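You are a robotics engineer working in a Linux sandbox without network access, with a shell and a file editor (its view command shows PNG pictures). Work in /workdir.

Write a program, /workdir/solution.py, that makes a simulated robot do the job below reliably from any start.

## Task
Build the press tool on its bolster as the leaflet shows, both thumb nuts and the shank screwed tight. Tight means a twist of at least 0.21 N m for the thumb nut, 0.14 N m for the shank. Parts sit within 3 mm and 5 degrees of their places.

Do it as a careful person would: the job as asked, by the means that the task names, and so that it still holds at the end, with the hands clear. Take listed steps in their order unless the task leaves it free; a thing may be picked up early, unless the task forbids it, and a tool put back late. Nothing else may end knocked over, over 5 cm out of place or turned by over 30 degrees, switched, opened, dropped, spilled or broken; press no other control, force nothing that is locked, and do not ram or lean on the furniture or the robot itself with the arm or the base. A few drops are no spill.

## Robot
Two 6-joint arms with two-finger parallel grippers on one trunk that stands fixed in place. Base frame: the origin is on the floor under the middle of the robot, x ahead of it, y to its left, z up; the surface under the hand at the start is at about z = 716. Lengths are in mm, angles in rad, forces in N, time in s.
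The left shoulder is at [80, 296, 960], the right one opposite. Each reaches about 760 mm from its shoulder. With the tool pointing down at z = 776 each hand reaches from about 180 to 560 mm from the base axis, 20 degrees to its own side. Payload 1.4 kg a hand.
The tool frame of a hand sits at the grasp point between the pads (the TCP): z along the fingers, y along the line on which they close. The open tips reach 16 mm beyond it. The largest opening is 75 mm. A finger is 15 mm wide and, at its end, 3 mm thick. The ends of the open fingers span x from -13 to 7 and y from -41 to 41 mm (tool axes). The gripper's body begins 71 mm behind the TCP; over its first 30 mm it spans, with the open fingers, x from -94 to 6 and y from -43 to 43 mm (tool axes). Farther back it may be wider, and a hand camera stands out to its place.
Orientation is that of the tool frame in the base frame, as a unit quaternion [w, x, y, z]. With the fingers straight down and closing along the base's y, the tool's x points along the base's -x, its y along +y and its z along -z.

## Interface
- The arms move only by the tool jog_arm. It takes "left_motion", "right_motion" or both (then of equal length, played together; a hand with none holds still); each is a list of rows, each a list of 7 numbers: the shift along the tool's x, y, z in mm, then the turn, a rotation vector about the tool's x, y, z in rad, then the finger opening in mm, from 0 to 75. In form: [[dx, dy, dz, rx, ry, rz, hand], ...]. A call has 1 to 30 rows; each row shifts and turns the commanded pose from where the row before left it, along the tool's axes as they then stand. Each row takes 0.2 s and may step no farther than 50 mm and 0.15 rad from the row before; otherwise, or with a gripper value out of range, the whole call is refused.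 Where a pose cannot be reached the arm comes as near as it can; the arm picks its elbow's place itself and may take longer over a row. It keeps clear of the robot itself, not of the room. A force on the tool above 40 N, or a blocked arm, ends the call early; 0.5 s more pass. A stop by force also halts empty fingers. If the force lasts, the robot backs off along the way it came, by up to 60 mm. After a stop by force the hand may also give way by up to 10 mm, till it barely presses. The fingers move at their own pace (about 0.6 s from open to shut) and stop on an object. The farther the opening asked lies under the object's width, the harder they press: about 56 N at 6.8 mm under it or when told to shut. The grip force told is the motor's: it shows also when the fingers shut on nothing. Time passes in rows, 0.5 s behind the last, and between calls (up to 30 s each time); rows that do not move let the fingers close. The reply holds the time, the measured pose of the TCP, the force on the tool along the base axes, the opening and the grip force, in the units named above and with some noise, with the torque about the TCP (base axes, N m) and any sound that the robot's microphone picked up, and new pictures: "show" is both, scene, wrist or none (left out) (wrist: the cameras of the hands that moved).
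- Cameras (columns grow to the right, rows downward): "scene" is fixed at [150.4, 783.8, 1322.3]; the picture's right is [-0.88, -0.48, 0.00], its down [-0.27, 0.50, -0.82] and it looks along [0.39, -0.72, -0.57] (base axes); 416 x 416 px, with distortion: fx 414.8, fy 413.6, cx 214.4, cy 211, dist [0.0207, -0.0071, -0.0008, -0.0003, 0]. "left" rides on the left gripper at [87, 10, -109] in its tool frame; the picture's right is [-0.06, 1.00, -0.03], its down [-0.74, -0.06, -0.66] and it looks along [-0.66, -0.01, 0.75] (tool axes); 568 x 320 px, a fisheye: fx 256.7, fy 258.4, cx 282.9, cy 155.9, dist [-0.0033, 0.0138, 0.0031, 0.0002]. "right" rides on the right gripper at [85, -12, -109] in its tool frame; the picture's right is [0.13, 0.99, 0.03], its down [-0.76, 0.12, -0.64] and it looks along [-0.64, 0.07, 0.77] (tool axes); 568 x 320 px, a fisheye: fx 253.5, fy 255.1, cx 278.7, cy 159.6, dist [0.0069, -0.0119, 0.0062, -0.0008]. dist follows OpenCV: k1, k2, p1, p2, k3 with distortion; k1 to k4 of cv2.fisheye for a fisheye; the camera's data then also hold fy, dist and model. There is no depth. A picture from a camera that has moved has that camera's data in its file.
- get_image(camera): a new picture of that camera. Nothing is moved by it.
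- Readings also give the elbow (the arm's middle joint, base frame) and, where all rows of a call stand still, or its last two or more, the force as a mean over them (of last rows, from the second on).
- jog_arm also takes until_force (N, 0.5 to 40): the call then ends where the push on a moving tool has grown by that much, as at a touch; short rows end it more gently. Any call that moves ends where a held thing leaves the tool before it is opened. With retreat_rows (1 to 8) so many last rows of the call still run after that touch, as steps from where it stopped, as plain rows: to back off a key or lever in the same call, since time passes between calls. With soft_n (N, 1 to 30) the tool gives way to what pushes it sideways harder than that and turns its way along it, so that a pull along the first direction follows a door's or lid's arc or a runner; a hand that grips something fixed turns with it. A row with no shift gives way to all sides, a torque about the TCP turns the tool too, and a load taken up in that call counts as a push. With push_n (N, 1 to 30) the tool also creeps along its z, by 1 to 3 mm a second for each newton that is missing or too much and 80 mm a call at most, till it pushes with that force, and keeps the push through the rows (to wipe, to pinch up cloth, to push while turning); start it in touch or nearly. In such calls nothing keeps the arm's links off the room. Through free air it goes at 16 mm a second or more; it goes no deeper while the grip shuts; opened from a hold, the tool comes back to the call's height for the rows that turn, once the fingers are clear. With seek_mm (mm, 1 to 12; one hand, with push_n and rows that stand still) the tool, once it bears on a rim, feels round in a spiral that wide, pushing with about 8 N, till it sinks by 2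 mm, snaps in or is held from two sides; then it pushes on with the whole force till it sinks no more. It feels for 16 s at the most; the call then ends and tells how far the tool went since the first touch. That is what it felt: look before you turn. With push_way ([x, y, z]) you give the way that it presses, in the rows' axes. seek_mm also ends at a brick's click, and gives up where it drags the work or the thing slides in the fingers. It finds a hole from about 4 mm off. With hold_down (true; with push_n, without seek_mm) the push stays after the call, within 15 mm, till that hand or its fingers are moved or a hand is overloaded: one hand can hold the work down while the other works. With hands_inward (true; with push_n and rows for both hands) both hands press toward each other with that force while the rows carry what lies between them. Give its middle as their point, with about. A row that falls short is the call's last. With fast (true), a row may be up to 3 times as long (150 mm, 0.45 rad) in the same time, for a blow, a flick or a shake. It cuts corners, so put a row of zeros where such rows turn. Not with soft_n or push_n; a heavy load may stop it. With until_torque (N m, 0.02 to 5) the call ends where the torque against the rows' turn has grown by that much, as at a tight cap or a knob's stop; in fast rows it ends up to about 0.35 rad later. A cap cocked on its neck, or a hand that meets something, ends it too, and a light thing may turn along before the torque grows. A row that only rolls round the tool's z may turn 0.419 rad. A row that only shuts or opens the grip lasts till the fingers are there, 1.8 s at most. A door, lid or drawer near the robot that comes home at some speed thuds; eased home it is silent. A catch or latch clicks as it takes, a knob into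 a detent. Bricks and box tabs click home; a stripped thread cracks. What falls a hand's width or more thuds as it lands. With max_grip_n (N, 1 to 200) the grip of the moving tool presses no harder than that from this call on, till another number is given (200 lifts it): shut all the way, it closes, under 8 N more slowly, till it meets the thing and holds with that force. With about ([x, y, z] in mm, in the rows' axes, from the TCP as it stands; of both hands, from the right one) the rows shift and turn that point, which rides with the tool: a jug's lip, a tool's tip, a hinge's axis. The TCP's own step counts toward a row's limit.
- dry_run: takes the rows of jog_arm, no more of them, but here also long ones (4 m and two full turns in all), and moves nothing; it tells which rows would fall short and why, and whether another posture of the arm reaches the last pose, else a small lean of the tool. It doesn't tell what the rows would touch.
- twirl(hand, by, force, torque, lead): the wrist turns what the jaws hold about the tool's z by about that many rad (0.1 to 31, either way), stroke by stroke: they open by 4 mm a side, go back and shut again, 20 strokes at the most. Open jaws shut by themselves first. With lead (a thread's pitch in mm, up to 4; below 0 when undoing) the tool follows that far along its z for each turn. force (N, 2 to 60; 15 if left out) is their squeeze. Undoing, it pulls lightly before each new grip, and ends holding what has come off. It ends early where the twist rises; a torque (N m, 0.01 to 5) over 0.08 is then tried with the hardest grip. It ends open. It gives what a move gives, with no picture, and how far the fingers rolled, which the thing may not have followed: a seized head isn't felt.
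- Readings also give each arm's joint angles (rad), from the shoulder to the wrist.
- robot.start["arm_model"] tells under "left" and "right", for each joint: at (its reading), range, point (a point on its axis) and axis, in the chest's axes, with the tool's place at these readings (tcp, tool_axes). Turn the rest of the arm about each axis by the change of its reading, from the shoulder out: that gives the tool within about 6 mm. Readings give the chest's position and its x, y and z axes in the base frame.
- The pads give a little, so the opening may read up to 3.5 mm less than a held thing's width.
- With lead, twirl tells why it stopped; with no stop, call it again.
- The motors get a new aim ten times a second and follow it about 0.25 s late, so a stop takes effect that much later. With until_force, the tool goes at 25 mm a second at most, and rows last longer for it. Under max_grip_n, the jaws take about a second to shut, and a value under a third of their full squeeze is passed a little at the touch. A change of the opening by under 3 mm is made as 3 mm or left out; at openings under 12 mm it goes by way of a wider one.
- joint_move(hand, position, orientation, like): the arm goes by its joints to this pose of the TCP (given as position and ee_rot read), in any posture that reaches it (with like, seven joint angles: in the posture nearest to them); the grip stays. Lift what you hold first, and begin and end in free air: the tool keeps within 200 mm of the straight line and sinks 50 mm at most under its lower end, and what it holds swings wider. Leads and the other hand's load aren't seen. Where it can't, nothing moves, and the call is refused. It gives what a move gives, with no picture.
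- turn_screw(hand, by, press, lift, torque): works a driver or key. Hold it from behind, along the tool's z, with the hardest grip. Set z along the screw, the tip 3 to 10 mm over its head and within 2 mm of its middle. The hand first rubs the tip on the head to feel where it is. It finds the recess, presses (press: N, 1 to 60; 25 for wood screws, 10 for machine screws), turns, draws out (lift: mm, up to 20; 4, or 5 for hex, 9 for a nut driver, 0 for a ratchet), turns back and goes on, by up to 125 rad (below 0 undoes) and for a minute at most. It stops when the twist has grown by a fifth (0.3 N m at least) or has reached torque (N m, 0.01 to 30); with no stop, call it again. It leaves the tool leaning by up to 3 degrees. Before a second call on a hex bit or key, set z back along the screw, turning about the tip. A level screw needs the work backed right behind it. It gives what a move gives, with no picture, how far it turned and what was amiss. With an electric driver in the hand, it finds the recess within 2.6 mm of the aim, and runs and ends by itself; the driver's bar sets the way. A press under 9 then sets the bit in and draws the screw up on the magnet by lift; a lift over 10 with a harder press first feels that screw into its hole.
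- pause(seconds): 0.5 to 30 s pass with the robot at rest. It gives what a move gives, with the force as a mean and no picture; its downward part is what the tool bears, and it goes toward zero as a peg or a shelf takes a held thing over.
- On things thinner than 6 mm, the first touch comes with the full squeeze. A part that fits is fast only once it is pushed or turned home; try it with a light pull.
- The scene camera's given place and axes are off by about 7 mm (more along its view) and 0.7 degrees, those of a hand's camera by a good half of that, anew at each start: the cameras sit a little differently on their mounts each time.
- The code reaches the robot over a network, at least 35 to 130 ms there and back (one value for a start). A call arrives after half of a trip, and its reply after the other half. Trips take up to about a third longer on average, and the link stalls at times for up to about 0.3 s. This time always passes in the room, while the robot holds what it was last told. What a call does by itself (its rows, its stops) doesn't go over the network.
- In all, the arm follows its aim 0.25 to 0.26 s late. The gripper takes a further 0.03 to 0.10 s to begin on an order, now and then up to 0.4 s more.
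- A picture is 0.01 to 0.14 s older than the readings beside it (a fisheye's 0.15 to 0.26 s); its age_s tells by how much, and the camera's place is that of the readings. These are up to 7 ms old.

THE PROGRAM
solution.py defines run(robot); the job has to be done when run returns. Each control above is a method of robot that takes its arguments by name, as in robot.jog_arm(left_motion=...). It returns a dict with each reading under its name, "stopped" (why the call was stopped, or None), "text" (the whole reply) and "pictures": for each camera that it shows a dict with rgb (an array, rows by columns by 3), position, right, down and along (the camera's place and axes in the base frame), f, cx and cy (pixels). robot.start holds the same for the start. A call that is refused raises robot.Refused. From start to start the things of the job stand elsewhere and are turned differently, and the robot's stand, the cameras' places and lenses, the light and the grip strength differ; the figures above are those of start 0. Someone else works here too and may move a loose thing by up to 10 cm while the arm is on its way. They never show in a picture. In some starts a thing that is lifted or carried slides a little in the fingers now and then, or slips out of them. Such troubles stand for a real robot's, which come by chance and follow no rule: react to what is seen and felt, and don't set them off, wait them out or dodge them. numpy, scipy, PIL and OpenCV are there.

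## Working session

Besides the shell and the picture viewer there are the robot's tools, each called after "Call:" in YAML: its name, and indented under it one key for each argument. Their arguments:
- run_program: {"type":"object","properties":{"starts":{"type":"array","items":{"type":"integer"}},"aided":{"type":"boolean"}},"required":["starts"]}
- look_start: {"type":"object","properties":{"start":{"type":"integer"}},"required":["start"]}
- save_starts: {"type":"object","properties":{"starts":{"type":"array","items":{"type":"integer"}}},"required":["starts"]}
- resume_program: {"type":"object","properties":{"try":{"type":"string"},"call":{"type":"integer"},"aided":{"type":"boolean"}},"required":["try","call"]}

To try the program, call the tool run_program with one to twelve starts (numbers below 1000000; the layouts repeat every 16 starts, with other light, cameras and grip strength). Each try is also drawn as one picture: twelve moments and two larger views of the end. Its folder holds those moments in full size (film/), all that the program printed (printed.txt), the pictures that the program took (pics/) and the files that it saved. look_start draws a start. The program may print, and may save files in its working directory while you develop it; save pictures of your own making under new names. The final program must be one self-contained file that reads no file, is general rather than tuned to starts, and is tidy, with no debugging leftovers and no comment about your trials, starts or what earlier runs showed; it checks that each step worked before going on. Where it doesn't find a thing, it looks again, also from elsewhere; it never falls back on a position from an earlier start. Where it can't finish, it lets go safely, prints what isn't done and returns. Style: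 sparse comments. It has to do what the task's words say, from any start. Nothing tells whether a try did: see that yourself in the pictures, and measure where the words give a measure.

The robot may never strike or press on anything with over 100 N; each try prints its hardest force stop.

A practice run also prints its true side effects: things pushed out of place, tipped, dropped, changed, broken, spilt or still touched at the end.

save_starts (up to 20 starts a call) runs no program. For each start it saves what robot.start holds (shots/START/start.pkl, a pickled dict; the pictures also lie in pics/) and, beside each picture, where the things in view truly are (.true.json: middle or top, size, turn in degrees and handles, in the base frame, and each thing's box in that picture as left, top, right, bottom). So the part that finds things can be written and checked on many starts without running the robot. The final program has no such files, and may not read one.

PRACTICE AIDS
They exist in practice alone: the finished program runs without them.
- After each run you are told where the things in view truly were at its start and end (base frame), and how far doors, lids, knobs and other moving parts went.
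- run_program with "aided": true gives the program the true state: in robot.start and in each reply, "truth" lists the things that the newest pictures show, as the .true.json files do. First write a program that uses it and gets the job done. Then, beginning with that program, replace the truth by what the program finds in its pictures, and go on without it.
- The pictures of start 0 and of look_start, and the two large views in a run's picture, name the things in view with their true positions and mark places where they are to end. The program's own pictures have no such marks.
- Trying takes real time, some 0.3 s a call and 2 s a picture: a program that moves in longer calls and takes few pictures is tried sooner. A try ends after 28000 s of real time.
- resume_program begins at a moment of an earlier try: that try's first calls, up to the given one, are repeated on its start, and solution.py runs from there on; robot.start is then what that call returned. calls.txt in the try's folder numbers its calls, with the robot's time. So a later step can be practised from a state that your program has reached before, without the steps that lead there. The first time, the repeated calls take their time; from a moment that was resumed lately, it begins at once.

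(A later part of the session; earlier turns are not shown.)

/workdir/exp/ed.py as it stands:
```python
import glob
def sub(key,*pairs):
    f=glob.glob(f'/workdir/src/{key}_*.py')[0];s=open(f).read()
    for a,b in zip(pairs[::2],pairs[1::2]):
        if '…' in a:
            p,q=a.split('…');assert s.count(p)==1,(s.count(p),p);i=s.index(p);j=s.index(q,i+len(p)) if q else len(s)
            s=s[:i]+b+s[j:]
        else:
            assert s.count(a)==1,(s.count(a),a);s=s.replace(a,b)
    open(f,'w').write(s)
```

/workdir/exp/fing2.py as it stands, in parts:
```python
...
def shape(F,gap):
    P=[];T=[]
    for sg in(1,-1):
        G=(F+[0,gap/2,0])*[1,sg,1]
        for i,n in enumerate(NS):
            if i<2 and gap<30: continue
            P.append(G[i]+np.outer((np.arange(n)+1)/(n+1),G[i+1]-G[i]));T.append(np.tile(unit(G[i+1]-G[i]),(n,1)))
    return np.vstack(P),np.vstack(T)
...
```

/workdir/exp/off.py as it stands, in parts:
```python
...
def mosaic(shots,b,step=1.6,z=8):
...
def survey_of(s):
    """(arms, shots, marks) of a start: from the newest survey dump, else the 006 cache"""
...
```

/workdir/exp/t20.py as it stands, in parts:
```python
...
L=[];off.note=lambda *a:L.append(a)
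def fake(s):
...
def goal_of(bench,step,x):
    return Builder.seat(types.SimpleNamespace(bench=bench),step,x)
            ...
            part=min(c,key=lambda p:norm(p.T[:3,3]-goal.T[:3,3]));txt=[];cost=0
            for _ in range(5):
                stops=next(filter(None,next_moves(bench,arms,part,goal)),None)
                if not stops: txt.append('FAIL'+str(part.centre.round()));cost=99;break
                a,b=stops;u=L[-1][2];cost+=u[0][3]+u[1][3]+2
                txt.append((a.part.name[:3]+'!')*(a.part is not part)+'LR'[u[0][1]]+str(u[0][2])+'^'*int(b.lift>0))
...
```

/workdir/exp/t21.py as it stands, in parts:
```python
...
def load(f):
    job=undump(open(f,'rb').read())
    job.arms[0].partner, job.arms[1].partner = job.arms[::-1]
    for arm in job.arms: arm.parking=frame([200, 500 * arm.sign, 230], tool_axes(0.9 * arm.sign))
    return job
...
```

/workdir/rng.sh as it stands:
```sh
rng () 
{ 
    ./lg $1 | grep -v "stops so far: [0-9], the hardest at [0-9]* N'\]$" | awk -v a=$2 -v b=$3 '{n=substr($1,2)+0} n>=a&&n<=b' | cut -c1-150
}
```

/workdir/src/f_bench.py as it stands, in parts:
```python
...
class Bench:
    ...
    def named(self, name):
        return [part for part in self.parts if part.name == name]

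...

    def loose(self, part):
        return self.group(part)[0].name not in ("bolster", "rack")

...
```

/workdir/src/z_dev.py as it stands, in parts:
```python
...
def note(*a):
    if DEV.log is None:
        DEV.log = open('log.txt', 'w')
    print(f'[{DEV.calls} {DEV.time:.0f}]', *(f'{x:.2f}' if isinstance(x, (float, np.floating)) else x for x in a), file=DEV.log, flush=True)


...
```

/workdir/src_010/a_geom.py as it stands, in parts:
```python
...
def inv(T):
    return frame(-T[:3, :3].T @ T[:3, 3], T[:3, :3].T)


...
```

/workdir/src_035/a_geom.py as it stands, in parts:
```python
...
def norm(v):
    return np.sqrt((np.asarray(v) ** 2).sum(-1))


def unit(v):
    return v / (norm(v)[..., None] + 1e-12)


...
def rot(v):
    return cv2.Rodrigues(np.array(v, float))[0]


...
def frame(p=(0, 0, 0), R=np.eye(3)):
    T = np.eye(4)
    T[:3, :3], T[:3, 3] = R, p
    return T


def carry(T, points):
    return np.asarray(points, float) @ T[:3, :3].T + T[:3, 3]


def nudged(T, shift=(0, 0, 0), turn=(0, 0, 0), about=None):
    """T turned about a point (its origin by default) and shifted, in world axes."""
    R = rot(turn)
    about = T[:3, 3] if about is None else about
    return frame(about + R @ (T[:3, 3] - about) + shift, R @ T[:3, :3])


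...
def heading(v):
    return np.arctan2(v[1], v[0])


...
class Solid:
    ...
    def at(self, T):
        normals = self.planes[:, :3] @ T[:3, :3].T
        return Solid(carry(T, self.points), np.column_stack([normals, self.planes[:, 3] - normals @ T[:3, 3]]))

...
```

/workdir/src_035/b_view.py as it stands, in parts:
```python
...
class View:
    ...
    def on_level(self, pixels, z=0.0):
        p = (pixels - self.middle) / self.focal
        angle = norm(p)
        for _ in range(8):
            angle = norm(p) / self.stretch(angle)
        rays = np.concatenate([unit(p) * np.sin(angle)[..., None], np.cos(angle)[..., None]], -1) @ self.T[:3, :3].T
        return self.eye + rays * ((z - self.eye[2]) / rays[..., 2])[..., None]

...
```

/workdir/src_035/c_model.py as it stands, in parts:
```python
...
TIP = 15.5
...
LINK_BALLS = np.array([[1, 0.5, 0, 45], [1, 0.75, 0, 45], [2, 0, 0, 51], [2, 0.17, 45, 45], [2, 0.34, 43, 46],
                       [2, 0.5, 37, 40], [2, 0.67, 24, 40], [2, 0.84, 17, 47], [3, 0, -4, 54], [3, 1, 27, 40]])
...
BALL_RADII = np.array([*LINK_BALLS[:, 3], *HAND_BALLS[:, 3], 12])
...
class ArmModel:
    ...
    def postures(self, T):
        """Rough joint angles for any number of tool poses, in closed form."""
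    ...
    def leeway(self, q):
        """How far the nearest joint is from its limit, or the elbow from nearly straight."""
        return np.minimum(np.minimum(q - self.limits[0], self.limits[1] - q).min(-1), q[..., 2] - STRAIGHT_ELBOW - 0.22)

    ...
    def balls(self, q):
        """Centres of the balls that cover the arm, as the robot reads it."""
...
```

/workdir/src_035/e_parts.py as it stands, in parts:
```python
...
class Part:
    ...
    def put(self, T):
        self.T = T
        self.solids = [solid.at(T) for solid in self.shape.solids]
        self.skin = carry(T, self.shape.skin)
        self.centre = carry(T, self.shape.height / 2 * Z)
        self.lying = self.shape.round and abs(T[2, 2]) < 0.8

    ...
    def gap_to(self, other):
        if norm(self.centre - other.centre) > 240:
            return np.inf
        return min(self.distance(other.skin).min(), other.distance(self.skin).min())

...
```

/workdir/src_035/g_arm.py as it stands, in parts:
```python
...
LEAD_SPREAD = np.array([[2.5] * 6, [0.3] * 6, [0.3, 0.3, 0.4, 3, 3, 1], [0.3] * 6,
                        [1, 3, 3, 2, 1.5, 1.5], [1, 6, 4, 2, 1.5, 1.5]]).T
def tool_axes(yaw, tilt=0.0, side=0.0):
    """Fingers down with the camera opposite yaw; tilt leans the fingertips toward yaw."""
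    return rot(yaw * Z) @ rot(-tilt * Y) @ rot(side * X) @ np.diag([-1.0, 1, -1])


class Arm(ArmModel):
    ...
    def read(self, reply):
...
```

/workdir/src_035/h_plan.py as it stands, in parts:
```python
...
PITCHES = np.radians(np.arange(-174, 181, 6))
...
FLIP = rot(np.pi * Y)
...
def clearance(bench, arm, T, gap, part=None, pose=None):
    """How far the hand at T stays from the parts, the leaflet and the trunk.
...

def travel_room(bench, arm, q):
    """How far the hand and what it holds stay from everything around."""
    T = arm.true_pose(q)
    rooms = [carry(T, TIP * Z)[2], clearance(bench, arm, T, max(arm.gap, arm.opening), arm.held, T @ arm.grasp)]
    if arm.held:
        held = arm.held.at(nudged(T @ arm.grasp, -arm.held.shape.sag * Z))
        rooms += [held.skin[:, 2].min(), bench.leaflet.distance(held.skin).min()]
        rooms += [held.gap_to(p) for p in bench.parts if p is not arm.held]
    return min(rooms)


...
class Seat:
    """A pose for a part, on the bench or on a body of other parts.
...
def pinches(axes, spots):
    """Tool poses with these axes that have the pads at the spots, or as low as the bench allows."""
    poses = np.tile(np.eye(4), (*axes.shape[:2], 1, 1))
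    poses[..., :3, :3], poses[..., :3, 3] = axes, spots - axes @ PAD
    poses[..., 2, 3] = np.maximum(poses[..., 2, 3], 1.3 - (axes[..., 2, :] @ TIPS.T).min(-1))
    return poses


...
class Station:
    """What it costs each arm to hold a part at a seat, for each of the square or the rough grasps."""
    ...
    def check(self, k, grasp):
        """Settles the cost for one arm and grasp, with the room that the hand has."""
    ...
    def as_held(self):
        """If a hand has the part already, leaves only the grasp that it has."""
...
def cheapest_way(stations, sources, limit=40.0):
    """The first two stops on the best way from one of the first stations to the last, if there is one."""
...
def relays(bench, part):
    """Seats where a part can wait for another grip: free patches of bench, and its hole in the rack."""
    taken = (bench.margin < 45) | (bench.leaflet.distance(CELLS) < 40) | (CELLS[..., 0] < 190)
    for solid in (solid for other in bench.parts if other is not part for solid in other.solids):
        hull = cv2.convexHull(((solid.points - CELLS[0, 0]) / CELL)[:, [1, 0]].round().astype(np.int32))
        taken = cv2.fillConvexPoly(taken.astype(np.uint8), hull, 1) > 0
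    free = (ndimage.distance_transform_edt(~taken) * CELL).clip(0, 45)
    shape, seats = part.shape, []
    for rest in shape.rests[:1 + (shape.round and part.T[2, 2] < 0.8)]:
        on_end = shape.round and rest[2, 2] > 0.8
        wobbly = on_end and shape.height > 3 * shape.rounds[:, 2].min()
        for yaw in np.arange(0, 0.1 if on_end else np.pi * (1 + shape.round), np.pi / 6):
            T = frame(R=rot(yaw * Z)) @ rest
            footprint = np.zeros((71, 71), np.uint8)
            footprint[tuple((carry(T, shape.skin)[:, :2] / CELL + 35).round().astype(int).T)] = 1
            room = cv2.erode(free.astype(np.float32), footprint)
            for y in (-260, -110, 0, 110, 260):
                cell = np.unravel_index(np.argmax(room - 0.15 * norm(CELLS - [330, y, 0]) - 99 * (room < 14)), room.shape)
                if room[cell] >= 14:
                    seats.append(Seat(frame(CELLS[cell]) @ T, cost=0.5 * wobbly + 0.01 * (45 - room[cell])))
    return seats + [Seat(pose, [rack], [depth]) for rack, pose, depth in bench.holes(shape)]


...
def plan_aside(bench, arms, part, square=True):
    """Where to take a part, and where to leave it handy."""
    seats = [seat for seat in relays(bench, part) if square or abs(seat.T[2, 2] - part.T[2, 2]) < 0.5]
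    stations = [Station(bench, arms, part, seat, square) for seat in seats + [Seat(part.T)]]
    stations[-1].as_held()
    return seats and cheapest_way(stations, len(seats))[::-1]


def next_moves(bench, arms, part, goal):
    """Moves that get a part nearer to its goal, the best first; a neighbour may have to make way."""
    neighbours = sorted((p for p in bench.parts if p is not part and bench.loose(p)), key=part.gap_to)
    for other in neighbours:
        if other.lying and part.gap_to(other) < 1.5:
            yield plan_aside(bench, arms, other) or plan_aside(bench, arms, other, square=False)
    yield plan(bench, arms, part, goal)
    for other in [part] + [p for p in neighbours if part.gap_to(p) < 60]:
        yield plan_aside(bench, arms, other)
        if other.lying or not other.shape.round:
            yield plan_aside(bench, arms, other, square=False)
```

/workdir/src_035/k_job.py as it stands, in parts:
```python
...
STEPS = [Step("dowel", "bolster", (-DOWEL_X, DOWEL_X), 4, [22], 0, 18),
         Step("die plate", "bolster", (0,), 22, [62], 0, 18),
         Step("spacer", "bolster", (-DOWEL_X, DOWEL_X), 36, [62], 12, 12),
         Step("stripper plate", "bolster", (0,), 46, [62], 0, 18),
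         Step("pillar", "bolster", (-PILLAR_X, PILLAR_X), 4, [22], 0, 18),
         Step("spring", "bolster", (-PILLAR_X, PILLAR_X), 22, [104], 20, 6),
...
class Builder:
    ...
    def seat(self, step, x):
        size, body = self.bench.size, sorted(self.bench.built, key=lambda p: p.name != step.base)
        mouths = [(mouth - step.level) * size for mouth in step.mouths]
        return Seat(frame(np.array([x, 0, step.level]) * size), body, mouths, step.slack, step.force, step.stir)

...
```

```bash
cd /workdir; . ./rng.sh; for s in 224 231 236; do echo == $s; ./lg 035_start$s | grep -E "PLAN|confirm|GRIP|TROUBLE|SEARCH" | grep -B3 -A3 TROUBLE | cut -c1-140; done
```

```text
== 224
[570 868] PLAN bush [455.4 400.1 11.2]
[577 885] confirm [-0.6 -0.1 0] 0.66 0.57
[590 902] GRIP bush 5.15 [-0.8 -0.2 -2.9]
[593 907] TROUBLE the bush is not where it was 
[614 937] SEARCH bush [454.7 400 0] 7 [(array([449.3, -6.6, 72.6]), np.float64(0.9999999999999999)), (array([455 , 399.5, 11.2]), np.float64
[614 937] PLAN bush [455 399.5 11.2]
[620 952] confirm [-0.1 -0.1 0] 0.61 0.55
--
[1471 2159] GRIP thumb nut -1.21 [-0.6 0.4 0.5]
[1665 2448] PLAN shank [420.6 260.5 11.5]
[1668 2452] confirm [2.2 -2 -24.7] 0.10 -0.01
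[1668 2452] TROUBLE the shank is not where it was 
[1689 2480] SEARCH shank [422.9 259.1 0] 7 [(array([397.6, 313.9, 11.5]), np.float64(-2.6585335599726096e-09))]
[1689 2480] PLAN shank [397.6 313.9 11.5]
[1692 2486] confirm [-0.1 0.3 -8.9] 0.59 0.55
== 231
[588 839] PLAN bush [564.2 276.4 11.8]
[595 852] confirm [-0.5 0.5 0] 0.72 0.56
[605 864] GRIP bush 5.51 [-0.5 -0.4 -0.6]
[608 868] TROUBLE the bush is not where it was 
[629 896] SEARCH bush [563.6 276.9 0] 7 [(array([442.7, -114.3, 76.9]), np.float64(0.9999999999999988)), (array([562.3, 276.3, 11.8]), np.fl
[629 896] PLAN bush [562.3 276.3 11.8]
[634 909] confirm [0.2 0.1 0] 0.78 0.60
[645 924] GRIP bush 5.51 [0.1 1.1 -0.3]
[648 928] TROUBLE the bush is not where it was 
[669 956] SEARCH bush [562.6 276.3 0] 7 [(array([442.7, -114.3, 76.9]), np.float64(0.9999999999999988))]
[700 1010] SEARCH bush [562.6 276.3 0] 16 [(array([442.7, -114.3, 76.9]), np.float64(0.9999999999999988)), (array([561.5, 276.6, 11.8]), np.
[700 1010] PLAN bush [561.5 276.6 11.8]
[705 1022] confirm [-2 -0.5 0] 0.07 0.05
[705 1022] TROUBLE the bush is not where it was 
[726 1050] SEARCH bush [559.5 276.1 0] 7 [(array([442.7, -114.3, 76.9]), np.float64(0.9999999999999988)), (array([633.1, 222.4, 11.8]), np.f
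[726 1050] PLAN bush [633.1 222.4 11.8]
[731 1062] confirm [0.8 -0.4 0] 0.79 0.56
== 236
[641 958] GRIP spring -0.71 [-0.6 -0.4 -1]
[698 1039] PLAN bush [518.6 193.4 11.6]
[706 1055] confirm [0 0 0] 0.66 0.54
[711 1063] TROUBLE the left arm was stopped: stopped in row 1 (left hand): the force on the tool passed its limit at 40 N (the readings are 
[716 1070] PLAN bush [518.6 193.4 11.6]
[721 1074] confirm [4.5 0 0] 0.71 0.54
[725 1080] GRIP bush -1.06 [0.6 -0.2 0.7]
[758 1120] PLAN bush [444.2 333.2 11.6]
[765 1134] confirm [-0.9 0.2 0] 0.69 0.59
[768 1139] GRIP bush -0.76 [-0.3 -0.4 -0.2]
[770 1142] TROUBLE the left arm was stopped: stopped in row 6 (left hand): the held thing left the tool; the commanded pose is now the measu
[796 1178] SEARCH bush [441 332.5 0] 7 [(array([550.6, -24.8, 75.4]), np.float64(0.9999999999999971)), (array([441.2, 332.9, 11.6]), np.floa
[796 1178] PLAN bush [441.2 332.9 11.6]
[801 1189] confirm [0 0 0] 0.71 0.57
```

```bash
cd /workdir/exp; cat > _e.py <<'EOF'
from ed import sub
sub('g', '''LEAD_MEAN = np.array([[5, 8.5…LEAD_SPREAD''', '''LEAD_MEAN = np.array([[8.3, 9.2, 8, 14.4, 15.5, 15], [1.7, 1.95, 1.7, 1.7, 1.7, 1.7], [0, -0.55, -0.45, -1.3, -5, 0],
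                      [1] * 6, [0] * 6, [0] * 6]).T
''')
sub('i', 'STEEL = 77e-6  # N / mm^3', 'HEFT = 37e-6  # N / mm^3', 'STEEL * part', 'HEFT * part')
sub('h', '''    depth = np.minimum(min(0.42 * (top - bottom), 30), top - bottom - 1.5 - overhang)
''', '''    flanged = shape.rounds[:, 2].max(initial=0) > shape.width
    depth = np.minimum(min(0.42 * (top - bottom), 30), top - bottom - (4 if flanged else 1.5) - overhang)
''')
EOF
python _e.py; cd ..; . ./rng.sh; FROM=900 ./sm 035 237 | cut -c1-1500 | head -8; n=$(grep "out of reach" runs/035_start228/log.txt | head -1 | sed 's/^\[\([0-9]*\).*/\1/'); ./lg 035_start228 | grep -B8 -m1 "out of reach" | cut -c1-330
```

```text
== 237 L12:3.7 L6:3.3 L12:3 L6:4 L12:3.9 L6:2.8 L12:3 P(-0.4 -0.1 -5.5) L6:2.9 L6:3.8 L12:3.6 L6:3.8 L12:3.4 L6:3.8 L12:4 L6:3.9 L12:3.6 971 TROUBLE the thin jams  P(-0.7 0 -5.6) L6:4.5 L6:3.6 L12:3.4 L6:3.9 L12:3.9 L6:4.3 L12:3.6 L6:4.4 L12:4 P(-0.7 0 -7.5) L6:4.8 L6:4.5 L6:4.1 L12:4.1 L6:4.1 L12:4 L6:4.3 L12:4.1 L6:4 L12:3.7 1081 TROUBLE the thin jams  L4:-0.5
1107 thin g-1.6 P(-0.7 -0.1 -3.7) L6:1.6 1139 !! again -2.3 -4 3.6 2.8 0.7 0.4 S0.1(0.4 -0.3 0.2) m46/32 e0.57
1156 thick g-1.5 P(-2.1 1 0.2) P(-0.4 0 -5.6) S0.0(0 -0.2 0) m53/21 e0.56
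1217 head g-0.4 P(-0.9 0.2 -9.2) P(-0.8 0.5 0.6) P(0.1 0.9 -0.1) P(0.6 1.6 0.2) P(-0.7 -0.3 -5.3) L6:0.3 S0.3(-0.5 -0.5 0) m184/116 e0.56
1317 nut g-1.2 P(0.3 -0.1 -5.4) S0.0(-0.3 0.1 -1.5) m49/27 e0.46 S5.9(-0.5 -0.1 6.2) m48/21 e0.72 S4.8(0.1 0 3.5) m35/8 e0.53 S2.1(0.1 -0.2 0.3) m35/9 e0.51
1431 nut g-1.0 P(0.2 0.3 -2.4) L6:2.3 1456 !! again -3.7 -2.2 -2.4 2.7 -0.1 -1.3 S0.0(-0.3 0.1 -1.4) m57/16 e0.48 S6.0(-0.3 -0.1 6.5) m41/18 e0.59 S5.1(-0.6 -0.4 3.6) m31/4 e0.51 S2.2(-0.4 -0.4 0.5) m30/5 e0.52 S-0.1(-0.5 -0.3 -0.4) m28/3 e0.43 S-0.4(-0.2 0.1 -0.9) m35/11 e0.53 1591 TIGHT nut 19 31 32 37 45 25.80 60.00 S0.3(-0.1 0.2 0.1) m46/24 e0.68 1639 TIGHT nut 16 18 23 21 20 25 20 19 28 24 31 24 26.00 60.40 1648 TIGHT nut 18 30 34 34 34 25.80 60.50 S-0.9(-0.5 0.1 -1) m33/12 e0.53 1685 TIGHT nut 32 30 35 57 25.80 59.70
1701 shank g29.1 L4:0.1
1726 shank g-0.9 P(-1.1 -0.6 -3.7) S0.0(0 0.6 0.9) m55/46 e0.53 S6.8(0.1 0.1 7.4) m28/15 e0.43 S6.1(0.1 -0.1 4.7) m26/8 e0.43 S3.3(0 0 1.8) m29/10 e0.44 S0.8(0.1 -0.1 0.2) m29/7 e0.43 S-0.1(0.1 -0.1 0.2) m28/7 e0.41 S0.2(0 0.1 0.2) m33/19 e0.56 1861 TIGHT shank 26 57 23.50 59.90
[756 1080] track [0 0] 0 [0.2 0 -0.3 1 0.3 -1.1] 0.92
[756 1080] SIGHT [8.5 4.5 47.2] [20 -37.5 1]
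[756 1080] reach 0 [-5.4 -2.5 -11.2] [-0.8 1.6 -0.3] 12.53
[757 1084] trim [0 19 0 23 -5 0] left [0 -21 67 -26 1 0]
[757 1084] reach 1 [-3.3 -2.9 -7.2] [-0.4 0.2 -0.3] 9.06
[759 1086] trim [0 11 0 17 3 0] left [-4 -12 107 -41 0 2]
[759 1086] !! held up [11.2 7.2 23.4]
[759 1086] reach 0 [-4.7 -6.5 -22.9] [-1 1.6 -0.6] 12.28
[760 1087] !! jog_arm None ['right hand out of reach, approached as far as the arm can: row 1 (row 1: joint 4 at its end (1 is at the shoulder); short by 4.0 mm and 0.0 rad)']
```

```bash
cd /workdir; . ./rng.sh; python - <<'EOF'
import pickle,numpy as np
np.set_printoptions(precision=2,suppress=True)
R=pickle.load(open('runs/035_start228/replies.pkl','rb'))
for n,name,k,o in R:
    if 746<=n<=762 and 'right_joint angles' in o: print(n,name,np.array(o['right_joint angles']),o['right_position'])
EOF
rng 035_start228 725 756 | grep -E "way|GRIP|PLAN" | cut -c1-250;  rng 035_start237 850 925 | grep -v -E "align|look|base|reach|trim|route" | head -60
```

```text
746 joint_move [ 0.59  1.12  0.    0.47  1.48  1.45 -1.52] [505.9, -30.4, 885.4]
750 jog_arm [ 0.59  1.13  0.    0.6   1.38  1.45 -1.51] [500.9, -34.7, 846.5]
751 jog_arm [ 0.59  1.03  0.    0.61  1.37  1.44 -1.53] [509.1, -26.6, 894.9]
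752 jog_arm [ 0.59  1.08  0.    0.61  1.36  1.45 -1.51] [507.6, -29.9, 871.7]
753 jog_arm [ 0.59  1.08  0.    0.62  1.37  1.45 -1.52] [506.2, -30.4, 870.8]
754 jog_arm [ 0.59  1.1   0.    0.59  1.37  1.45 -1.52] [507.6, -29.7, 865.3]
757 jog_arm [ 0.59  1.14  0.    0.53  1.42  1.44 -1.52] [505.4, -29.7, 861.7]
758 jog_arm [ 0.59  1.13  0.    0.49  1.46  1.44 -1.52] [502.7, -29.5, 874.5]
759 jog_arm [ 0.59  1.17  0.    0.42  1.48  1.45 -1.52] [508.7, -25.4, 877.2]
760 jog_arm [ 0.58  1.17  0.    0.32  1.48  1.45 -1.53] [526.7, -23.1, 901.1]
761 jog_arm [ 0.58  1.17  0.    0.32  1.48  1.45 -1.53] [526.9, -23.3, 901.2]
762 joint_move [ 0.58  1.17  0.    0.31  1.48  1.45 -1.52] [527.3, -21.0, 904.4]
[730 1042] PLAN punch plate [440.4 -280.3 22.9]
[730 1042] way 3.63 [(array([440., -280., 0]), np.int64(1), 6, np.float64(0.07)), (array([501., -45., 69]), np.int64(1), 6, np.float64(1.56))]
[739 1056] GRIP punch plate -0.21 [1 -0.1 -0.1]
[740 1056] way 3.56 [(array([440., -280., 0]), np.int64(1), 6, np.float64(0.0)), (array([501., -45., 69]), np.int64(1), 6, np.float64(1.56))]
[850 1181] !! again [-1.9 2.5 3.6 -0.1 -0.2 3.6]
[852 1183] !! again [-4.2 -0.5 -3.3 -1.9 0.4 2.6]
[853 1184] confirm [-0.6 -0.2 0] 0.84 0.59
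[867 1202] GRIP thin punch -1.27 [-2.3 -2.4 -4.9]
[868 1202] track [0 0] 0 [-0.1 0 0 0.2 -0.1 0] 0.73
[868 1202] way 4.06 [(array([386., 153., 0]), np.int64(1), 24, np.float64(0.0)), (array([446., -54., 47]), np.int64(1), 24, np.float64(2.06))]
[871 1208] lined up 24.11
[881 1220] slide 0.00 0 -17.29
[881 1220] track [0 0] 0 [0 -0.1 -0.1 0.2 4 0] 0.79
[881 1220] SIGHT [2.1 -0.5 62.2] [-6.1 1.8 1.3]
[888 1227] track [0 0] 0 [0.1 -0.1 -0.2 0.9 5.9 0] 0.86
[888 1227] SIGHT [1.8 -0.4 43.3] [-8.2 -4.2 0.4]
[892 1232] track [0 0] 0 [-0.2 0.1 0.4 -0.3 6.9 0] 0.83
[892 1232] SIGHT [-0.4 -0.4 26.6] [-22.8 24.5 9.1]
[892 1232] PECK thin punch 0 [0 0] [-0.8 -0.2 -11.9] [-0.4 -0.4] -10.74
[893 1235] lower 0.00 [0.5 -0.2 4.2] [-11.1 2.2 7.6] [6.2 2.7 5.4]
[894 1237] lower 0.00 [0.3 -0.3 4.1] [-11.2 2.6 7.4] [6 2.9 8.6]
[895 1243] lower 6.00 [2.7 2.3 3.8] [13.3 -5.8 -10.4] [-7 -4.3 9.7]
[897 1243] track [0 0] 0 [0.1 0 -0.2 0 -1.8 0] 0.81
[897 1243] SIGHT [0.7 0.8 3.6] [14.4 -17.3 12.5]
[898 1245] lower 0.00 [1.8 -0.6 3.8] [14.9 -16.2 3.6] [-9.5 -6.2 5.9]
[899 1252] lower 6.00 [1.9 1.1 3.5] [17.8 -4.1 -6.6] [-5.1 -2.7 10.1]
[901 1261] lower 12.00 [1.8 -1.1 3.7] [5.9 -0.4 -7.4] [1.1 0.6 12.8]
[903 1261] track [0 0] 0 [-0.1 0.1 0 0 1.1 0] 0.73
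[903 1261] SIGHT [0.2 0.2 3.4] [4.8 3.3 -22.5]
[904 1263] lower 0.00 [0.5 -1.4 3.7] [4.4 5 -24.2] [-2.4 -1 7.2]
[905 1269] lower 6.00 [0.7 -0.8 3.3] [12 6.2 -7.9] [0.5 -0.3 9.9]
[907 1278] lower 12.00 [0.6 0.4 3] [16.9 1.9 -10.2] [-2.1 -1.2 14.3]
[909 1278] track [0 0] 0 [-0.2 0 0.1 -0.1 1.8 0] 0.83
[909 1278] SIGHT [0.3 0.7 3.4] [14.1 2.3 -4.3]
[911 1282] lower 0.00 [-1.1 0.4 4.2] [13.1 6.5 -5.2] [-2.6 -1.4 5.8]
[912 1283] lower 0.00 [-0.9 0.2 4.3] [13.1 6.2 -5.7] [-2.4 -0.5 6.5]
[913 1290] lower 6.00 [-0.3 1.9 4] [12.8 7.8 -6.8] [5.6 2.1 12.1]
[915 1298] lower 12.00 [-0.3 1.7 3.9] [17.8 -0.4 -3.7] [-2.5 -0.9 12.4]
[917 1298] track [0 1] 0 [-0.1 0 -0.6 0 -0.3 0] 0.84
[917 1298] SIGHT [0.4 1 3.2] [17.3 -1.5 -1.7]
[919 1302] lower 0.00 [0.3 -0.2 3.2] [14.2 3.7 -6] [-4.4 -3.4 7.3]
[920 1308] lower 6.00 [0.2 1 2.8] [14.2 3.2 -4.4] [-5.1 -2.7 11.1]
[922 1316] lower 12.00 [1 1.9 3] [14.8 -0.6 -3.6] [0.9 0.5 13.6]
[924 1316] track [0 0] 0 [0.2 0 -0.4 -0.1 2.1 0] 0.91
[924 1316] SIGHT [0.3 1 3.4] [13.3 2.5 -6.2]
```

```bash
cd /workdir; . ./rng.sh; rng 035_start237 846 867 | grep -v -E "align|base|route" | head -60; python - <<'EOF'
import pickle,numpy as np
np.set_printoptions(precision=3,suppress=True)
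R=pickle.load(open('runs/035_start237/replies.pkl','rb'))
for n,name,k,o in R:
    if 855<=n<=867 and 'right_joint angles' in o: print(n,name,np.array(o['right_joint angles']),o['right_position'],o['right_ft_force'])
EOF
grep -h GRIP runs/03[45]_start*/log.txt | tr -d '[]' | awk '{z=$NF; printf "%.0f\n", z}' | sort -n | uniq -c | tr '\n' ' '
```

```text
[846 1178] look 5 [-0.9 -0.9 -1.2 -1.8 0.8 -0.4]
[846 1178] reach 0 [5.9 1.2 4.4] [0.5 -0.5 -0.2] 3.22
[848 1180] trim [-7 -6 0 -13 0 0] left [0 2 0 2 -1 0]
[848 1180] reach 1 [-0.4 -0.2 -0.5] [-0.5 0.3 0.1] 0.64
[850 1181] look 3 [-0.2 1.6 0.8 1.6 0 0.4]
[850 1181] !! again [-1.9 2.5 3.6 -0.1 -0.2 3.6]
[852 1183] look 5 [-1.9 -0.6 -1.5 -2.1 0.5 2.4]
[852 1183] !! again [-4.2 -0.5 -3.3 -1.9 0.4 2.6]
[853 1184] confirm [-0.6 -0.2 0] 0.84 0.59
[853 1184] reach 0 [0.1 0.3 -3.2] [0 -0.2 -0.1] 0.70
[854 1185] reach 0 [1.7 1.6 -2.7] [0.4 -0.5 -0.1] 3.30
[856 1188] trim [0 7 0 -15 3 0] left [-2 -4 2 -6 -2 0]
[856 1188] reach 1 [1 1.7 3.5] [0.7 -0.3 0] 3.85
[858 1190] trim [0 -6 0 -5 0 3] left [-1 -4 2 4 0 -3]
[858 1190] reach 2 [0 -1.1 1.7] [0.1 -0.1 0.1] 1.88
[860 1193] trim [0 -4 0 6 2 -3] left [0 3 0 -1 3 0]
[860 1193] reach 3 [0.4 -0.8 -1.9] [0.1 0 0] 2.01
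[862 1196] trim [0 3 0 0 4 0] left [1 2 5 0 -2 0]
[862 1196] reach 4 [-1.7 -1.2 -3] [0.1 0.4 0.1] 3.35
[864 1198] trim [0 5 0 4 -5 0] left [0 -7 1 -6 1 0]
[864 1198] reach 5 [1.8 1.5 3.9] [0.9 -0.6 0] 4.36
[866 1200] trim [0 -6 0 -6 3 0] left [0 -6 -6 -3 2 0]
[866 1200] reach 6 [2.3 2.4 5.1] [1 -0.6 0] 5.69
[867 1202] GRIP thin punch -1.27 [-2.3 -2.4 -4.9]
855 jog_arm [ 0.955  1.063  0.     0.993  0.606  1.513 -0.066] [382.3, 167.3, 793.9] [-0.2, -0.1, -4.9]
856 jog_arm [ 0.956  1.077  0.     0.993  0.595  1.525 -0.066] [383.7, 166.4, 787.4] [-2.1, -1.9, 0.1]
857 jog_arm [ 0.955  1.042  0.     0.988  0.604  1.525 -0.077] [386.9, 170.1, 807.2] [8.2, 12.0, -2.2]
858 jog_arm [ 0.956  1.075  0.     0.991  0.586  1.525 -0.059] [384.6, 169.0, 789.3] [1.1, 0.4, 0.2]
859 jog_arm [ 0.956  1.052  0.     0.99   0.599  1.517 -0.073] [384.9, 170.4, 801.0] [7.9, 10.5, -3.2]
860 jog_arm [ 0.956  1.068  0.     0.991  0.593  1.525 -0.063] [384.2, 168.6, 792.6] [-1.4, -5.0, -0.2]
861 jog_arm [ 0.956  1.061  0.     0.993  0.593  1.506 -0.063] [382.7, 170.7, 796.0] [0.3, -0.5, -3.9]
862 jog_arm [ 0.956  1.07   0.     0.986  0.593  1.531 -0.063] [386.1, 169.0, 793.7] [-1.7, -3.0, -0.1]
863 jog_arm [ 0.956  1.063  0.     0.983  0.614  1.515 -0.063] [382.5, 167.9, 796.7] [6.2, 7.3, -3.1]
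864 jog_arm [ 0.956  1.08   0.     0.984  0.602  1.525 -0.063] [383.0, 166.6, 787.0] [2.6, 2.1, 0.4]
865 jog_arm [ 0.956  1.04   0.     0.986  0.606  1.513 -0.063] [384.6, 171.9, 808.2] [8.0, 11.0, -0.4]
866 jog_arm [ 0.956  1.08   0.     0.99   0.6    1.525 -0.063] [382.5, 165.7, 785.8] [-1.3, -2.6, -0.4]
867 jog_arm [ 0.956  1.08   0.     0.99   0.6    1.524 -0.063] [382.5, 165.7, 785.9] [-1.1, -1.4, 0.3]
      1 -7       2 -5       1 -4       2 -3       4 -2      97 -1      98 -0     105 0      99 1      10 2       1 3       2 4       2 5       1 6 
```

```bash
cd /workdir/exp; cat > _e.py <<'EOF'
from ed import sub
sub('g', '''        Returns the height by which something holds it up, if anything does.''',
'''        The tolerance widens with the tries. Returns the height by which something holds it up, if anything does.''',
'''range(tries + 1):''', '''range(2 * tries + 1):''',
'''if norm(miss) < 1.25 or attempt == tries:''', '''if norm(miss) < max(1.25, 2.3 * attempt / tries) or attempt == 2 * tries:''')
sub('i', 'above=5.5, tries=4', 'above=5.5, tries=5')
EOF
python _e.py; export OMP_NUM_THREADS=1; cat > t67.py <<'EOF'
from t20 import *
for s in (96,97,98,3,100,5,102,7,104,9,10,11,108,109,110,111):
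    arms,bench=fake(s)
    D=sorted(((round(min(norm((p.centre-a.base)[:2]) for a in arms)),p.name[:6]) for p in bench.parts),reverse=True)
    print(s%16,[d for d in D if d[0]>600],end='; ')
print()
arms,bench=fake(98);arm=arms[0];print(arm.mount[:3,3],arm.limits,arm.pivots[1])
pts=np.vstack([s.points for s in arm.housing + arm.camera])
for name,z in (('spacer',6),('nut',11),('bush',15),('spring',30),('spring',36),('punch',43)):
    out=[]
    for rho in (0,10,20,30,40,50):
        best=(0,)
        for sg in (1,-1):
          for t in range(36,80,2):
            R=tool_axes(0,np.radians(t))@rot(sg*np.radians(rho)*Z)
            T=pinches(R[None,None],np.array([[[0,0,z]]]))[0,0]
            if (carry(T,pts)[:,2].min())<2.5: continue
            rs=np.arange(600,790,1.);P=np.tile(T,(len(rs),1,1));P[:,:3,3]+=arm.base+rs[:,None]*X
            ok=arm.leeway(arm.postures(P))>0.06
            if ok.any(): best=max(best,(int(rs[ok].max()),t,sg))
        out.append(best)
    print(name,z,*out)
EOF
python t67.py
```

```text
0 [(651, 'spring'), (604, 'thumb ')]; 1 []; 2 [(733, 'spring'), (689, 'spacer'), (660, 'spacer'), (618, 'dowel')]; 3 []; 4 [(621, 'thumb '), (606, 'thick ')]; 5 [(615, 'spring')]; 6 [(625, 'spring'), (616, 'thin p')]; 7 []; 8 []; 9 [(649, 'spring')]; 10 []; 11 []; 12 [(624, 'thin p'), (620, 'spacer')]; 13 []; 14 []; 15 []; 
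[  81.1    7.1 -116.2] [[-2.6 -1.5  0.  -1.5  0.  -2.1]
 [ 3.   2.1  3.1  1.5  3.1  2.1]] [ 77.  310.8 240. ]
spacer 6 (692, 52, 1) (693, 52, 1) (700, 54, 1) (701, 54, 1) (713, 58, 1) (723, 62, 1)
nut 11 (692, 52, 1) (693, 52, 1) (700, 54, 1) (701, 54, 1) (713, 58, 1) (724, 62, 1)
bush 15 (693, 52, 1) (699, 54, 1) (700, 54, 1) (707, 56, 1) (718, 60, 1) (728, 64, 1)
spring 30 (711, 58, 1) (711, 58, 1) (717, 60, 1) (723, 62, 1) (732, 66, 1) (739, 70, 1)
spring 36 (717, 60, 1) (717, 60, 1) (723, 62, 1) (728, 64, 1) (737, 68, 1) (743, 72, 1)
punch 43 (722, 62, 1) (723, 62, 1) (728, 64, 1) (733, 66, 1) (741, 70, 1) (746, 74, 1)
```

```bash
cd /workdir/exp; export OMP_NUM_THREADS=1; cat > t68.py <<'EOF'
from t20 import *
arms,bench=fake(98);shots=survey_of(98)[1]
im=mosaic(shots,bench,1.3)
cv2.imwrite('../pics/v1.png',im[::-1,::-1][:,:800])
for p in bench.parts:
    if p.centre[0]>480: print(p.name,p.centre.round())
print(bench.leaflet.points.round())
EOF
python t68.py; ls -d ../runs/*_start{2,18,34,50,98,194,210} 2>/dev/null
```

```text
rack [598. 150.  12.]
dowel [637.  79.  32.]
dowel [629. 129.  32.]
pillar [621. 179.  52.]
pillar [613. 229.  52.]
punch plate [ 557. -406.   23.]
bolster [ 580. -114.   11.]
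spring [521. 268.  21.]
thick punch [ 568. -276.   23.]
spring [790. 238.  21.]
spacer [659.  23.   5.]
thin punch [542. 338.  23.]
spacer [730. 139.   5.]
[[ 678. -433.    1.]
 [ 822. -447.  309.]
 [ 723.   13.    1.]
 [ 867.   -2.  309.]
 [ 870. -452.    0.]
 [ 915.   -6.    0.]]
../runs/006_start2
../runs/030_start98
```

View /workdir/pics/v1.png

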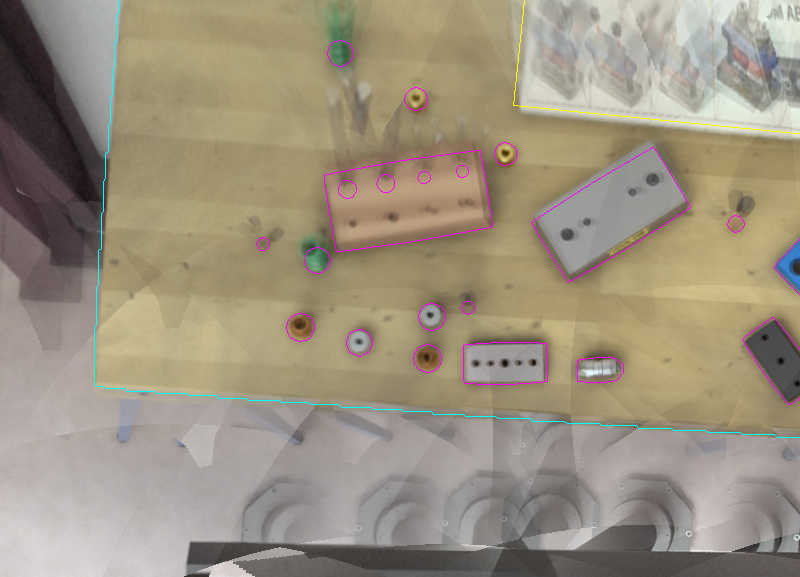

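```bash
cd /workdir/exp; export OMP_NUM_THREADS=1; python t20.py 98 | sed 's/np.float64//g'; ls ../runs/030_start98/*.pkl | head -30; tail -3 ../runs/030_start98/log.txt | cut -c1-200
```

```text
2 9 dow:R54(6.8) dow:L42(4.9) die:L48(7.1) spa:R48^(6.1) spa:FAIL[730. 139.   5.](97.0) str:R0>L48(7.3) pil:L36>R30(6.1) spr:FAIL[790. 238.  21.](97.0) pun:R18>R0>R0>R0>R0>LOOP(8.8) thi:L0>R-30(7.1) thi:R36(6.9) hea:R0>R0>R0>R0>R0>LOOP(8.0) [7r30] [8r30] sha:R60(4.7) [7r30]
../runs/030_start98/0075_survey.pkl
../runs/030_start98/replies.pkl
[75 96] cand thin punch -0.01 [ 691. -378.   23.] False True
[75 96] SURVEY 0.97 []
[75 96] END wall 145.28
```

```bash
cd /workdir/exp; cat > _e.py <<'EOF'
from ed import sub
sub('f', '''    def loose(self, part):''', '''    def only(self, parts):
        bench = copy.copy(self)
        bench.parts = parts
        return bench

    def loose(self, part):''')
sub('h', '''    """Seats where a part can wait for another grip: free patches of bench, and its hole in the rack."""''',
'''    """Seats where a part can wait for another grip: free patches of bench, a hole in the rack, or its top."""''',
'''    return seats + [Seat(pose, [rack], [depth])''', '''    for rack in bench.named("rack") * (not shape.round):
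        if all(rack.gap_to(p) > 3 for p in bench.parts if p not in (rack, part)):
            seats += [Seat(frame(rack.shape.height * Z, rot(k * np.pi / 8 * Z)), [rack], cost=0.5) for k in range(8)]
    return seats + [Seat(pose, [rack], [depth])''',
'''def plan(bench, arms, part, goal):…def plan_aside''', '''def plan(bench, arms, part, goal, starts=None):
    """Where to take a part, and where to put it next, on its way to the goal."""
    station = partial(Station, bench, arms, part)
    sources, last = [station(seat).as_held() for seat in starts or [Seat(part.T)]], station(goal)
    if len(part.solids) == 1 and part.T[2, 2] < 0.8 and not any(arm.held for arm in arms):
        sources += [station(Seat(source.seat.T @ frame(part.shape.height * Z, FLIP))) for source in sources]
    return (cheapest_way(sources + [last], len(sources), 6.0)
            or cheapest_way(sources + [station(seat) for seat in relays(bench, part)] + [last], len(sources)))


''', '''def next_moves(''', '''Drag = namedtuple("Drag", "arm part tool shift")


def plan_drag(bench, arms, part, goal):
    """How shut fingers, laid flat on a far part, can draw it within reach; or a move that first clears their way."""
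    def blockers(T):
        def room(scene):
            return min(min(clearance(scene, arm, pose, 0), links_room(scene, arm, q)) for pose, q in zip(poses, postures))

        poses = np.array([nudged(T, share * shift + lift * Z) for share in np.linspace(0, 1, 4) for lift in (0, 20)])
        postures = arm.postures(poses)
        if arm.leeway(postures).min() > 0.08 and room(bench.only(fixed)) > 1:
            return [p for p in others if p not in fixed and min(room(bench.only([p])), 8) < min(room(bench.only([])), 8)]

    arm = min(arms, key=lambda arm: norm(part.centre - arm.base))
    out, others = (part.centre - arm.base) * [1, 1, 0], [p for p in bench.parts if p is not part]
    fixed, ends = bench.built + bench.named("rack"), []
    for swerve in (0, -0.3, 0.3):
        for length in np.arange(16, norm(out) - 560, 8):
            end = part.at(nudged(part.T, -length * rot(swerve * Z) @ unit(out)))
            if min(map(end.gap_to, others)) < 16:
                break
            ends.append(Seat(end.T, cost=abs(swerve) + 0.01 * length))
    stops = ends and plan(bench.only(fixed + [part]), arms, part, goal, ends)
    if stops:
        shift = part.at(stops[0].seat.T).centre - part.centre
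        rim = max(part.skin, key=lambda point: point @ (3 * Z - unit(shift)))
        rim = part.centre * [1, 1, 0] + (rim - part.centre) @ unit(shift) * unit(shift) + rim[2] * Z
        axes = [tool_axes(heading(out), tilt) @ rot(roll * Z) for tilt in np.arange(0.9, 1.35, 0.03) for roll in (-1.5, 1.5)]
        poses = [frame(rim + 4 * Z - (TIP - 8) * R[:, 2], R) for R in axes]
        ways = [(T, blockers(T)) for T in poses]
        note("  drags", shift, [None if b is None else len(b) for _, b in ways])
        for T, blocking in sorted((way for way in ways if way[1] is not None), key=lambda way: len(way[1]))[:1]:
            return plan_aside(bench, arms, blocking[0]) if blocking else Drag(arm, part, inv(part.T) @ T, shift)


def next_moves(''', '''            yield plan_aside(bench, arms, other, square=False)
''', '''            yield plan_aside(bench, arms, other, square=False)
    yield plan_drag(bench, arms, part, goal)
''', '''def travel_room(''', '''def links_room(bench, arm, q):
    """How far the forearm and the wrist stay from the parts."""
    points = np.vstack([p.skin for p in bench.parts] + [-1e3 * Z])
    return (norm(arm.balls(q)[:, None] - points).min(1) - BALL_RADII)[:len(LINK_BALLS)].min()


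def travel_room(''')
EOF
python _e.py; python - <<'EOF'
s=open('t20.py').read()
s=s.replace("for _ in range(5):","for _ in range(8):").replace("                a,b=stops;","""                if isinstance(stops,Drag):
                    txt.append('DRAG'+str(stops.shift.round())+str([l[2] for l in L if l[0]=='  drags'][-1]).replace('None','-').replace(', ',''));cost+=9;part.put(nudged(part.T,stops.shift));continue
                a,b=stops;""")
open('t20.py','w').write(s)
EOF
export OMP_NUM_THREADS=1; python t20.py 98 | sed 's/np.float64//g'
```

```text
2 10 dow:R54(6.8) dow:L42(4.9) die:L48(7.1) spa:R48^(6.1) spa:FAIL[730. 139.   5.](97.0) str:R0>L48(7.3) pil:L36>R30(6.1) spr:FAIL[790. 238.  21.](97.0) pun:R18>L30>L54(15.3) thi:L0>R-30(7.1) thi:R36(6.9) hea:R12>L30>L54(13.5) [7r30] [8r30] sha:R60(4.7) [7r30]
```

```bash
cd /workdir/exp; export OMP_NUM_THREADS=1; cat > t69.py <<'EOF'
from t20 import *
arms,bench=fake(98)
for step in STEPS[:2]:
    for x in step.places:
        g=goal_of(bench,step,x);p=[p for p in bench.named(step.name) if p not in bench.built][0];p.put(g.T);bench.built.append(p)
for step in STEPS[2],STEPS[5]:
    part=max(bench.named(step.name),key=lambda p:p.centre[0]);del L[:]
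    r=plan_drag(bench,arms,part,goal_of(bench,step,step.places[0]))
    print(r and (r.shift if isinstance(r,Drag) else r[0].part.name),L)
arm=arms[0];part=max(bench.named('spacer'),key=lambda p:p.centre[0]);out=unit((part.centre-arm.base)*[1,1,0])
for d in range(16,90,8):
    e=part.at(nudged(part.T,-d*out));S=Station(bench.only(bench.built+bench.named('rack')),arms,part,Seat(e.T))
    for g in range(len(PITCHES)):
        if np.isfinite(S.costs[0,g]): S.check(0,g)
    print(d,round(e.gap_to(bench.named('rack')[0])),[(round(np.degrees(PITCHES[g])),round(c,1)) for g,c in enumerate(S.costs[0]) if np.isfinite(c)])
EOF
python t69.py | sed 's/np.float64//g'
```

```text
None [('  way', (9.92737201471539), [(array([684., 151.,  -0.]), np.int64(0), 42, (2.67)), (array([417.,  87.,   0.]), np.int64(0), 42, (0.9)), (array([417.,  87.,   0.]), np.int64(1), 24, (0.39)), (array([ 599., -145.,   35.]), np.int64(1), 24, (1.96))]), ('  drags', array([-46.7,  11.2,   0. ]), [None, None, None, None, None, None, None, None, None, None, None, None, None, None, None, None, None, None, None, None, None, None, None, None, None, None, None, None, None, None, None, None])]
None [('  way', (9.598105323964518), [(array([663., 249.,  -0.]), np.int64(0), 36, (2.39)), (array([420., 111.,   0.]), np.int64(0), 36, (0.71)), (array([420., 111.,   0.]), np.int64(1), 30, (0.54)), (array([ 615., -170.,   21.]), np.int64(1), 30, (1.96))]), ('  drags', array([-127.5,   10.9,    0. ]), [None, None, None, None, None, None, None, None, None, None, None, None, None, None, None, None, None, None, None, None, None, None, None, None, None, None, None, None, None, None, None, None])]
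16 55 []
24 48 []
32 40 [(42, (3.2))]
40 33 [(42, (2.6))]
48 26 [(42, (2.2)), (48, (3.0))]
56 18 []
64 11 []
72 4 []
80 -4 []
88 -10 []
```

```bash
cd /workdir/exp; export OMP_NUM_THREADS=1; cat >> t69.py <<'EOF'
sc=bench.only(bench.built+bench.named('rack'))
for name in ('spacer','spring'):
  part=max(bench.named(name),key=lambda p:p.centre[0]);out=unit((part.centre-arm.base)*[1,1,0])
  rim=part.centre+out*part.shape.width/2+part.shape.height/2*Z
  for tilt in np.arange(0.8,1.4,0.07):
    o=[]
    for roll in (-1.5,-1.2,1.2,1.5):
        R=tool_axes(heading(out),tilt)@rot(roll*Z);T=frame(rim+4*Z-(TIP-8)*R[:,2],R);q=arm.postures(T);E=nudged(T,-45*out)
        o.append((round(arm.leeway(q),2),round(clearance(sc,arm,T,0)),round(clearance(sc,arm,E,0)),round(links_room(sc,arm,q))))
    print(name,round(tilt,2),*o)
EOF
python t69.py | sed 's/np.float64//g' | tail -18
```

```text
spacer 0.8 ((-0.07), 9, 5, 110) ((-0.22), 11, 4, 120) ((-0.22), 11, 5, 120) ((-0.02), 6, 5, 110)
spacer 0.87 ((0.21), 6, 0, 98) ((0.05), 8, 0, 108) ((0.08), 6, 1, 107) ((0.23), 2, 1, 97)
spacer 0.94 ((0.35), 1, -4, 84) ((0.26), 3, -4, 95) ((0.28), 1, -3, 94) ((0.36), -2, -4, 84)
spacer 1.01 ((0.45), -3, -8, 70) ((0.39), -1, -6, 81) ((0.4), -4, -6, 81) ((0.46), -7, -7, 70)
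spacer 1.08 ((0.52), -9, -12, 55) ((0.48), -6, -11, 67) ((0.48), -9, -11, 67) ((0.52), -11, -12, 57)
spacer 1.15 ((0.56), -14, -17, 40) ((0.54), -12, -15, 52) ((0.54), -14, -14, 53) ((0.56), -16, -16, 43)
spacer 1.22 ((0.58), -14, -20, 24) ((0.58), -14, -18, 36) ((0.58), -19, -18, 40) ((0.59), -20, -20, 30)
spacer 1.29 ((0.56), -14, -20, 8) ((0.59), -12, -20, 21) ((0.59), -20, -20, 27) ((0.56), -20, -20, 18)
spacer 1.36 ((0.52), -18, -20, -7) ((0.55), -20, -20, 5) ((0.55), -20, -20, 15) ((0.52), -20, -20, 8)
spring 0.8 ((-0.22), 27, 27, 149) ((-0.22), 27, 27, 157) ((-0.22), 27, 27, 151) ((-0.22), 27, 27, 142)
spring 0.87 ((-0.22), 27, 27, 137) ((-0.22), 27, 27, 146) ((-0.22), 27, 27, 140) ((-0.22), 27, 27, 130)
spring 0.94 ((-0.22), 27, 27, 125) ((-0.22), 27, 27, 134) ((-0.22), 27, 27, 127) ((-0.22), 27, 27, 117)
spring 1.01 ((-0.22), 27, 27, 111) ((-0.22), 27, 27, 121) ((-0.22), 27, 27, 113) ((-0.22), 27, 27, 102)
spring 1.08 ((-0.22), 27, 27, 97) ((-0.22), 26, 16, 107) ((-0.22), 27, 27, 99) ((-0.22), 27, 27, 87)
spring 1.15 ((-0.22), 27, 23, 82) ((-0.22), 14, 10, 92) ((-0.22), 27, 22, 83) ((-0.14), 27, 23, 71)
spring 1.22 ((0.02), 27, 16, 68) ((-0.05), 7, 5, 78) ((-0.04), 27, 14, 67) ((0.03), 27, 17, 55)
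spring 1.29 ((0.08), 21, 9, 54) ((0.07), 4, -2, 63) ((0.07), 21, 8, 51) ((0.09), 21, 11, 38)
spring 1.36 ((0.09), 16, 6, 41) ((0.11), 0, -8, 49) ((0.11), 16, 5, 35) ((0.09), 16, 3, 22)
```

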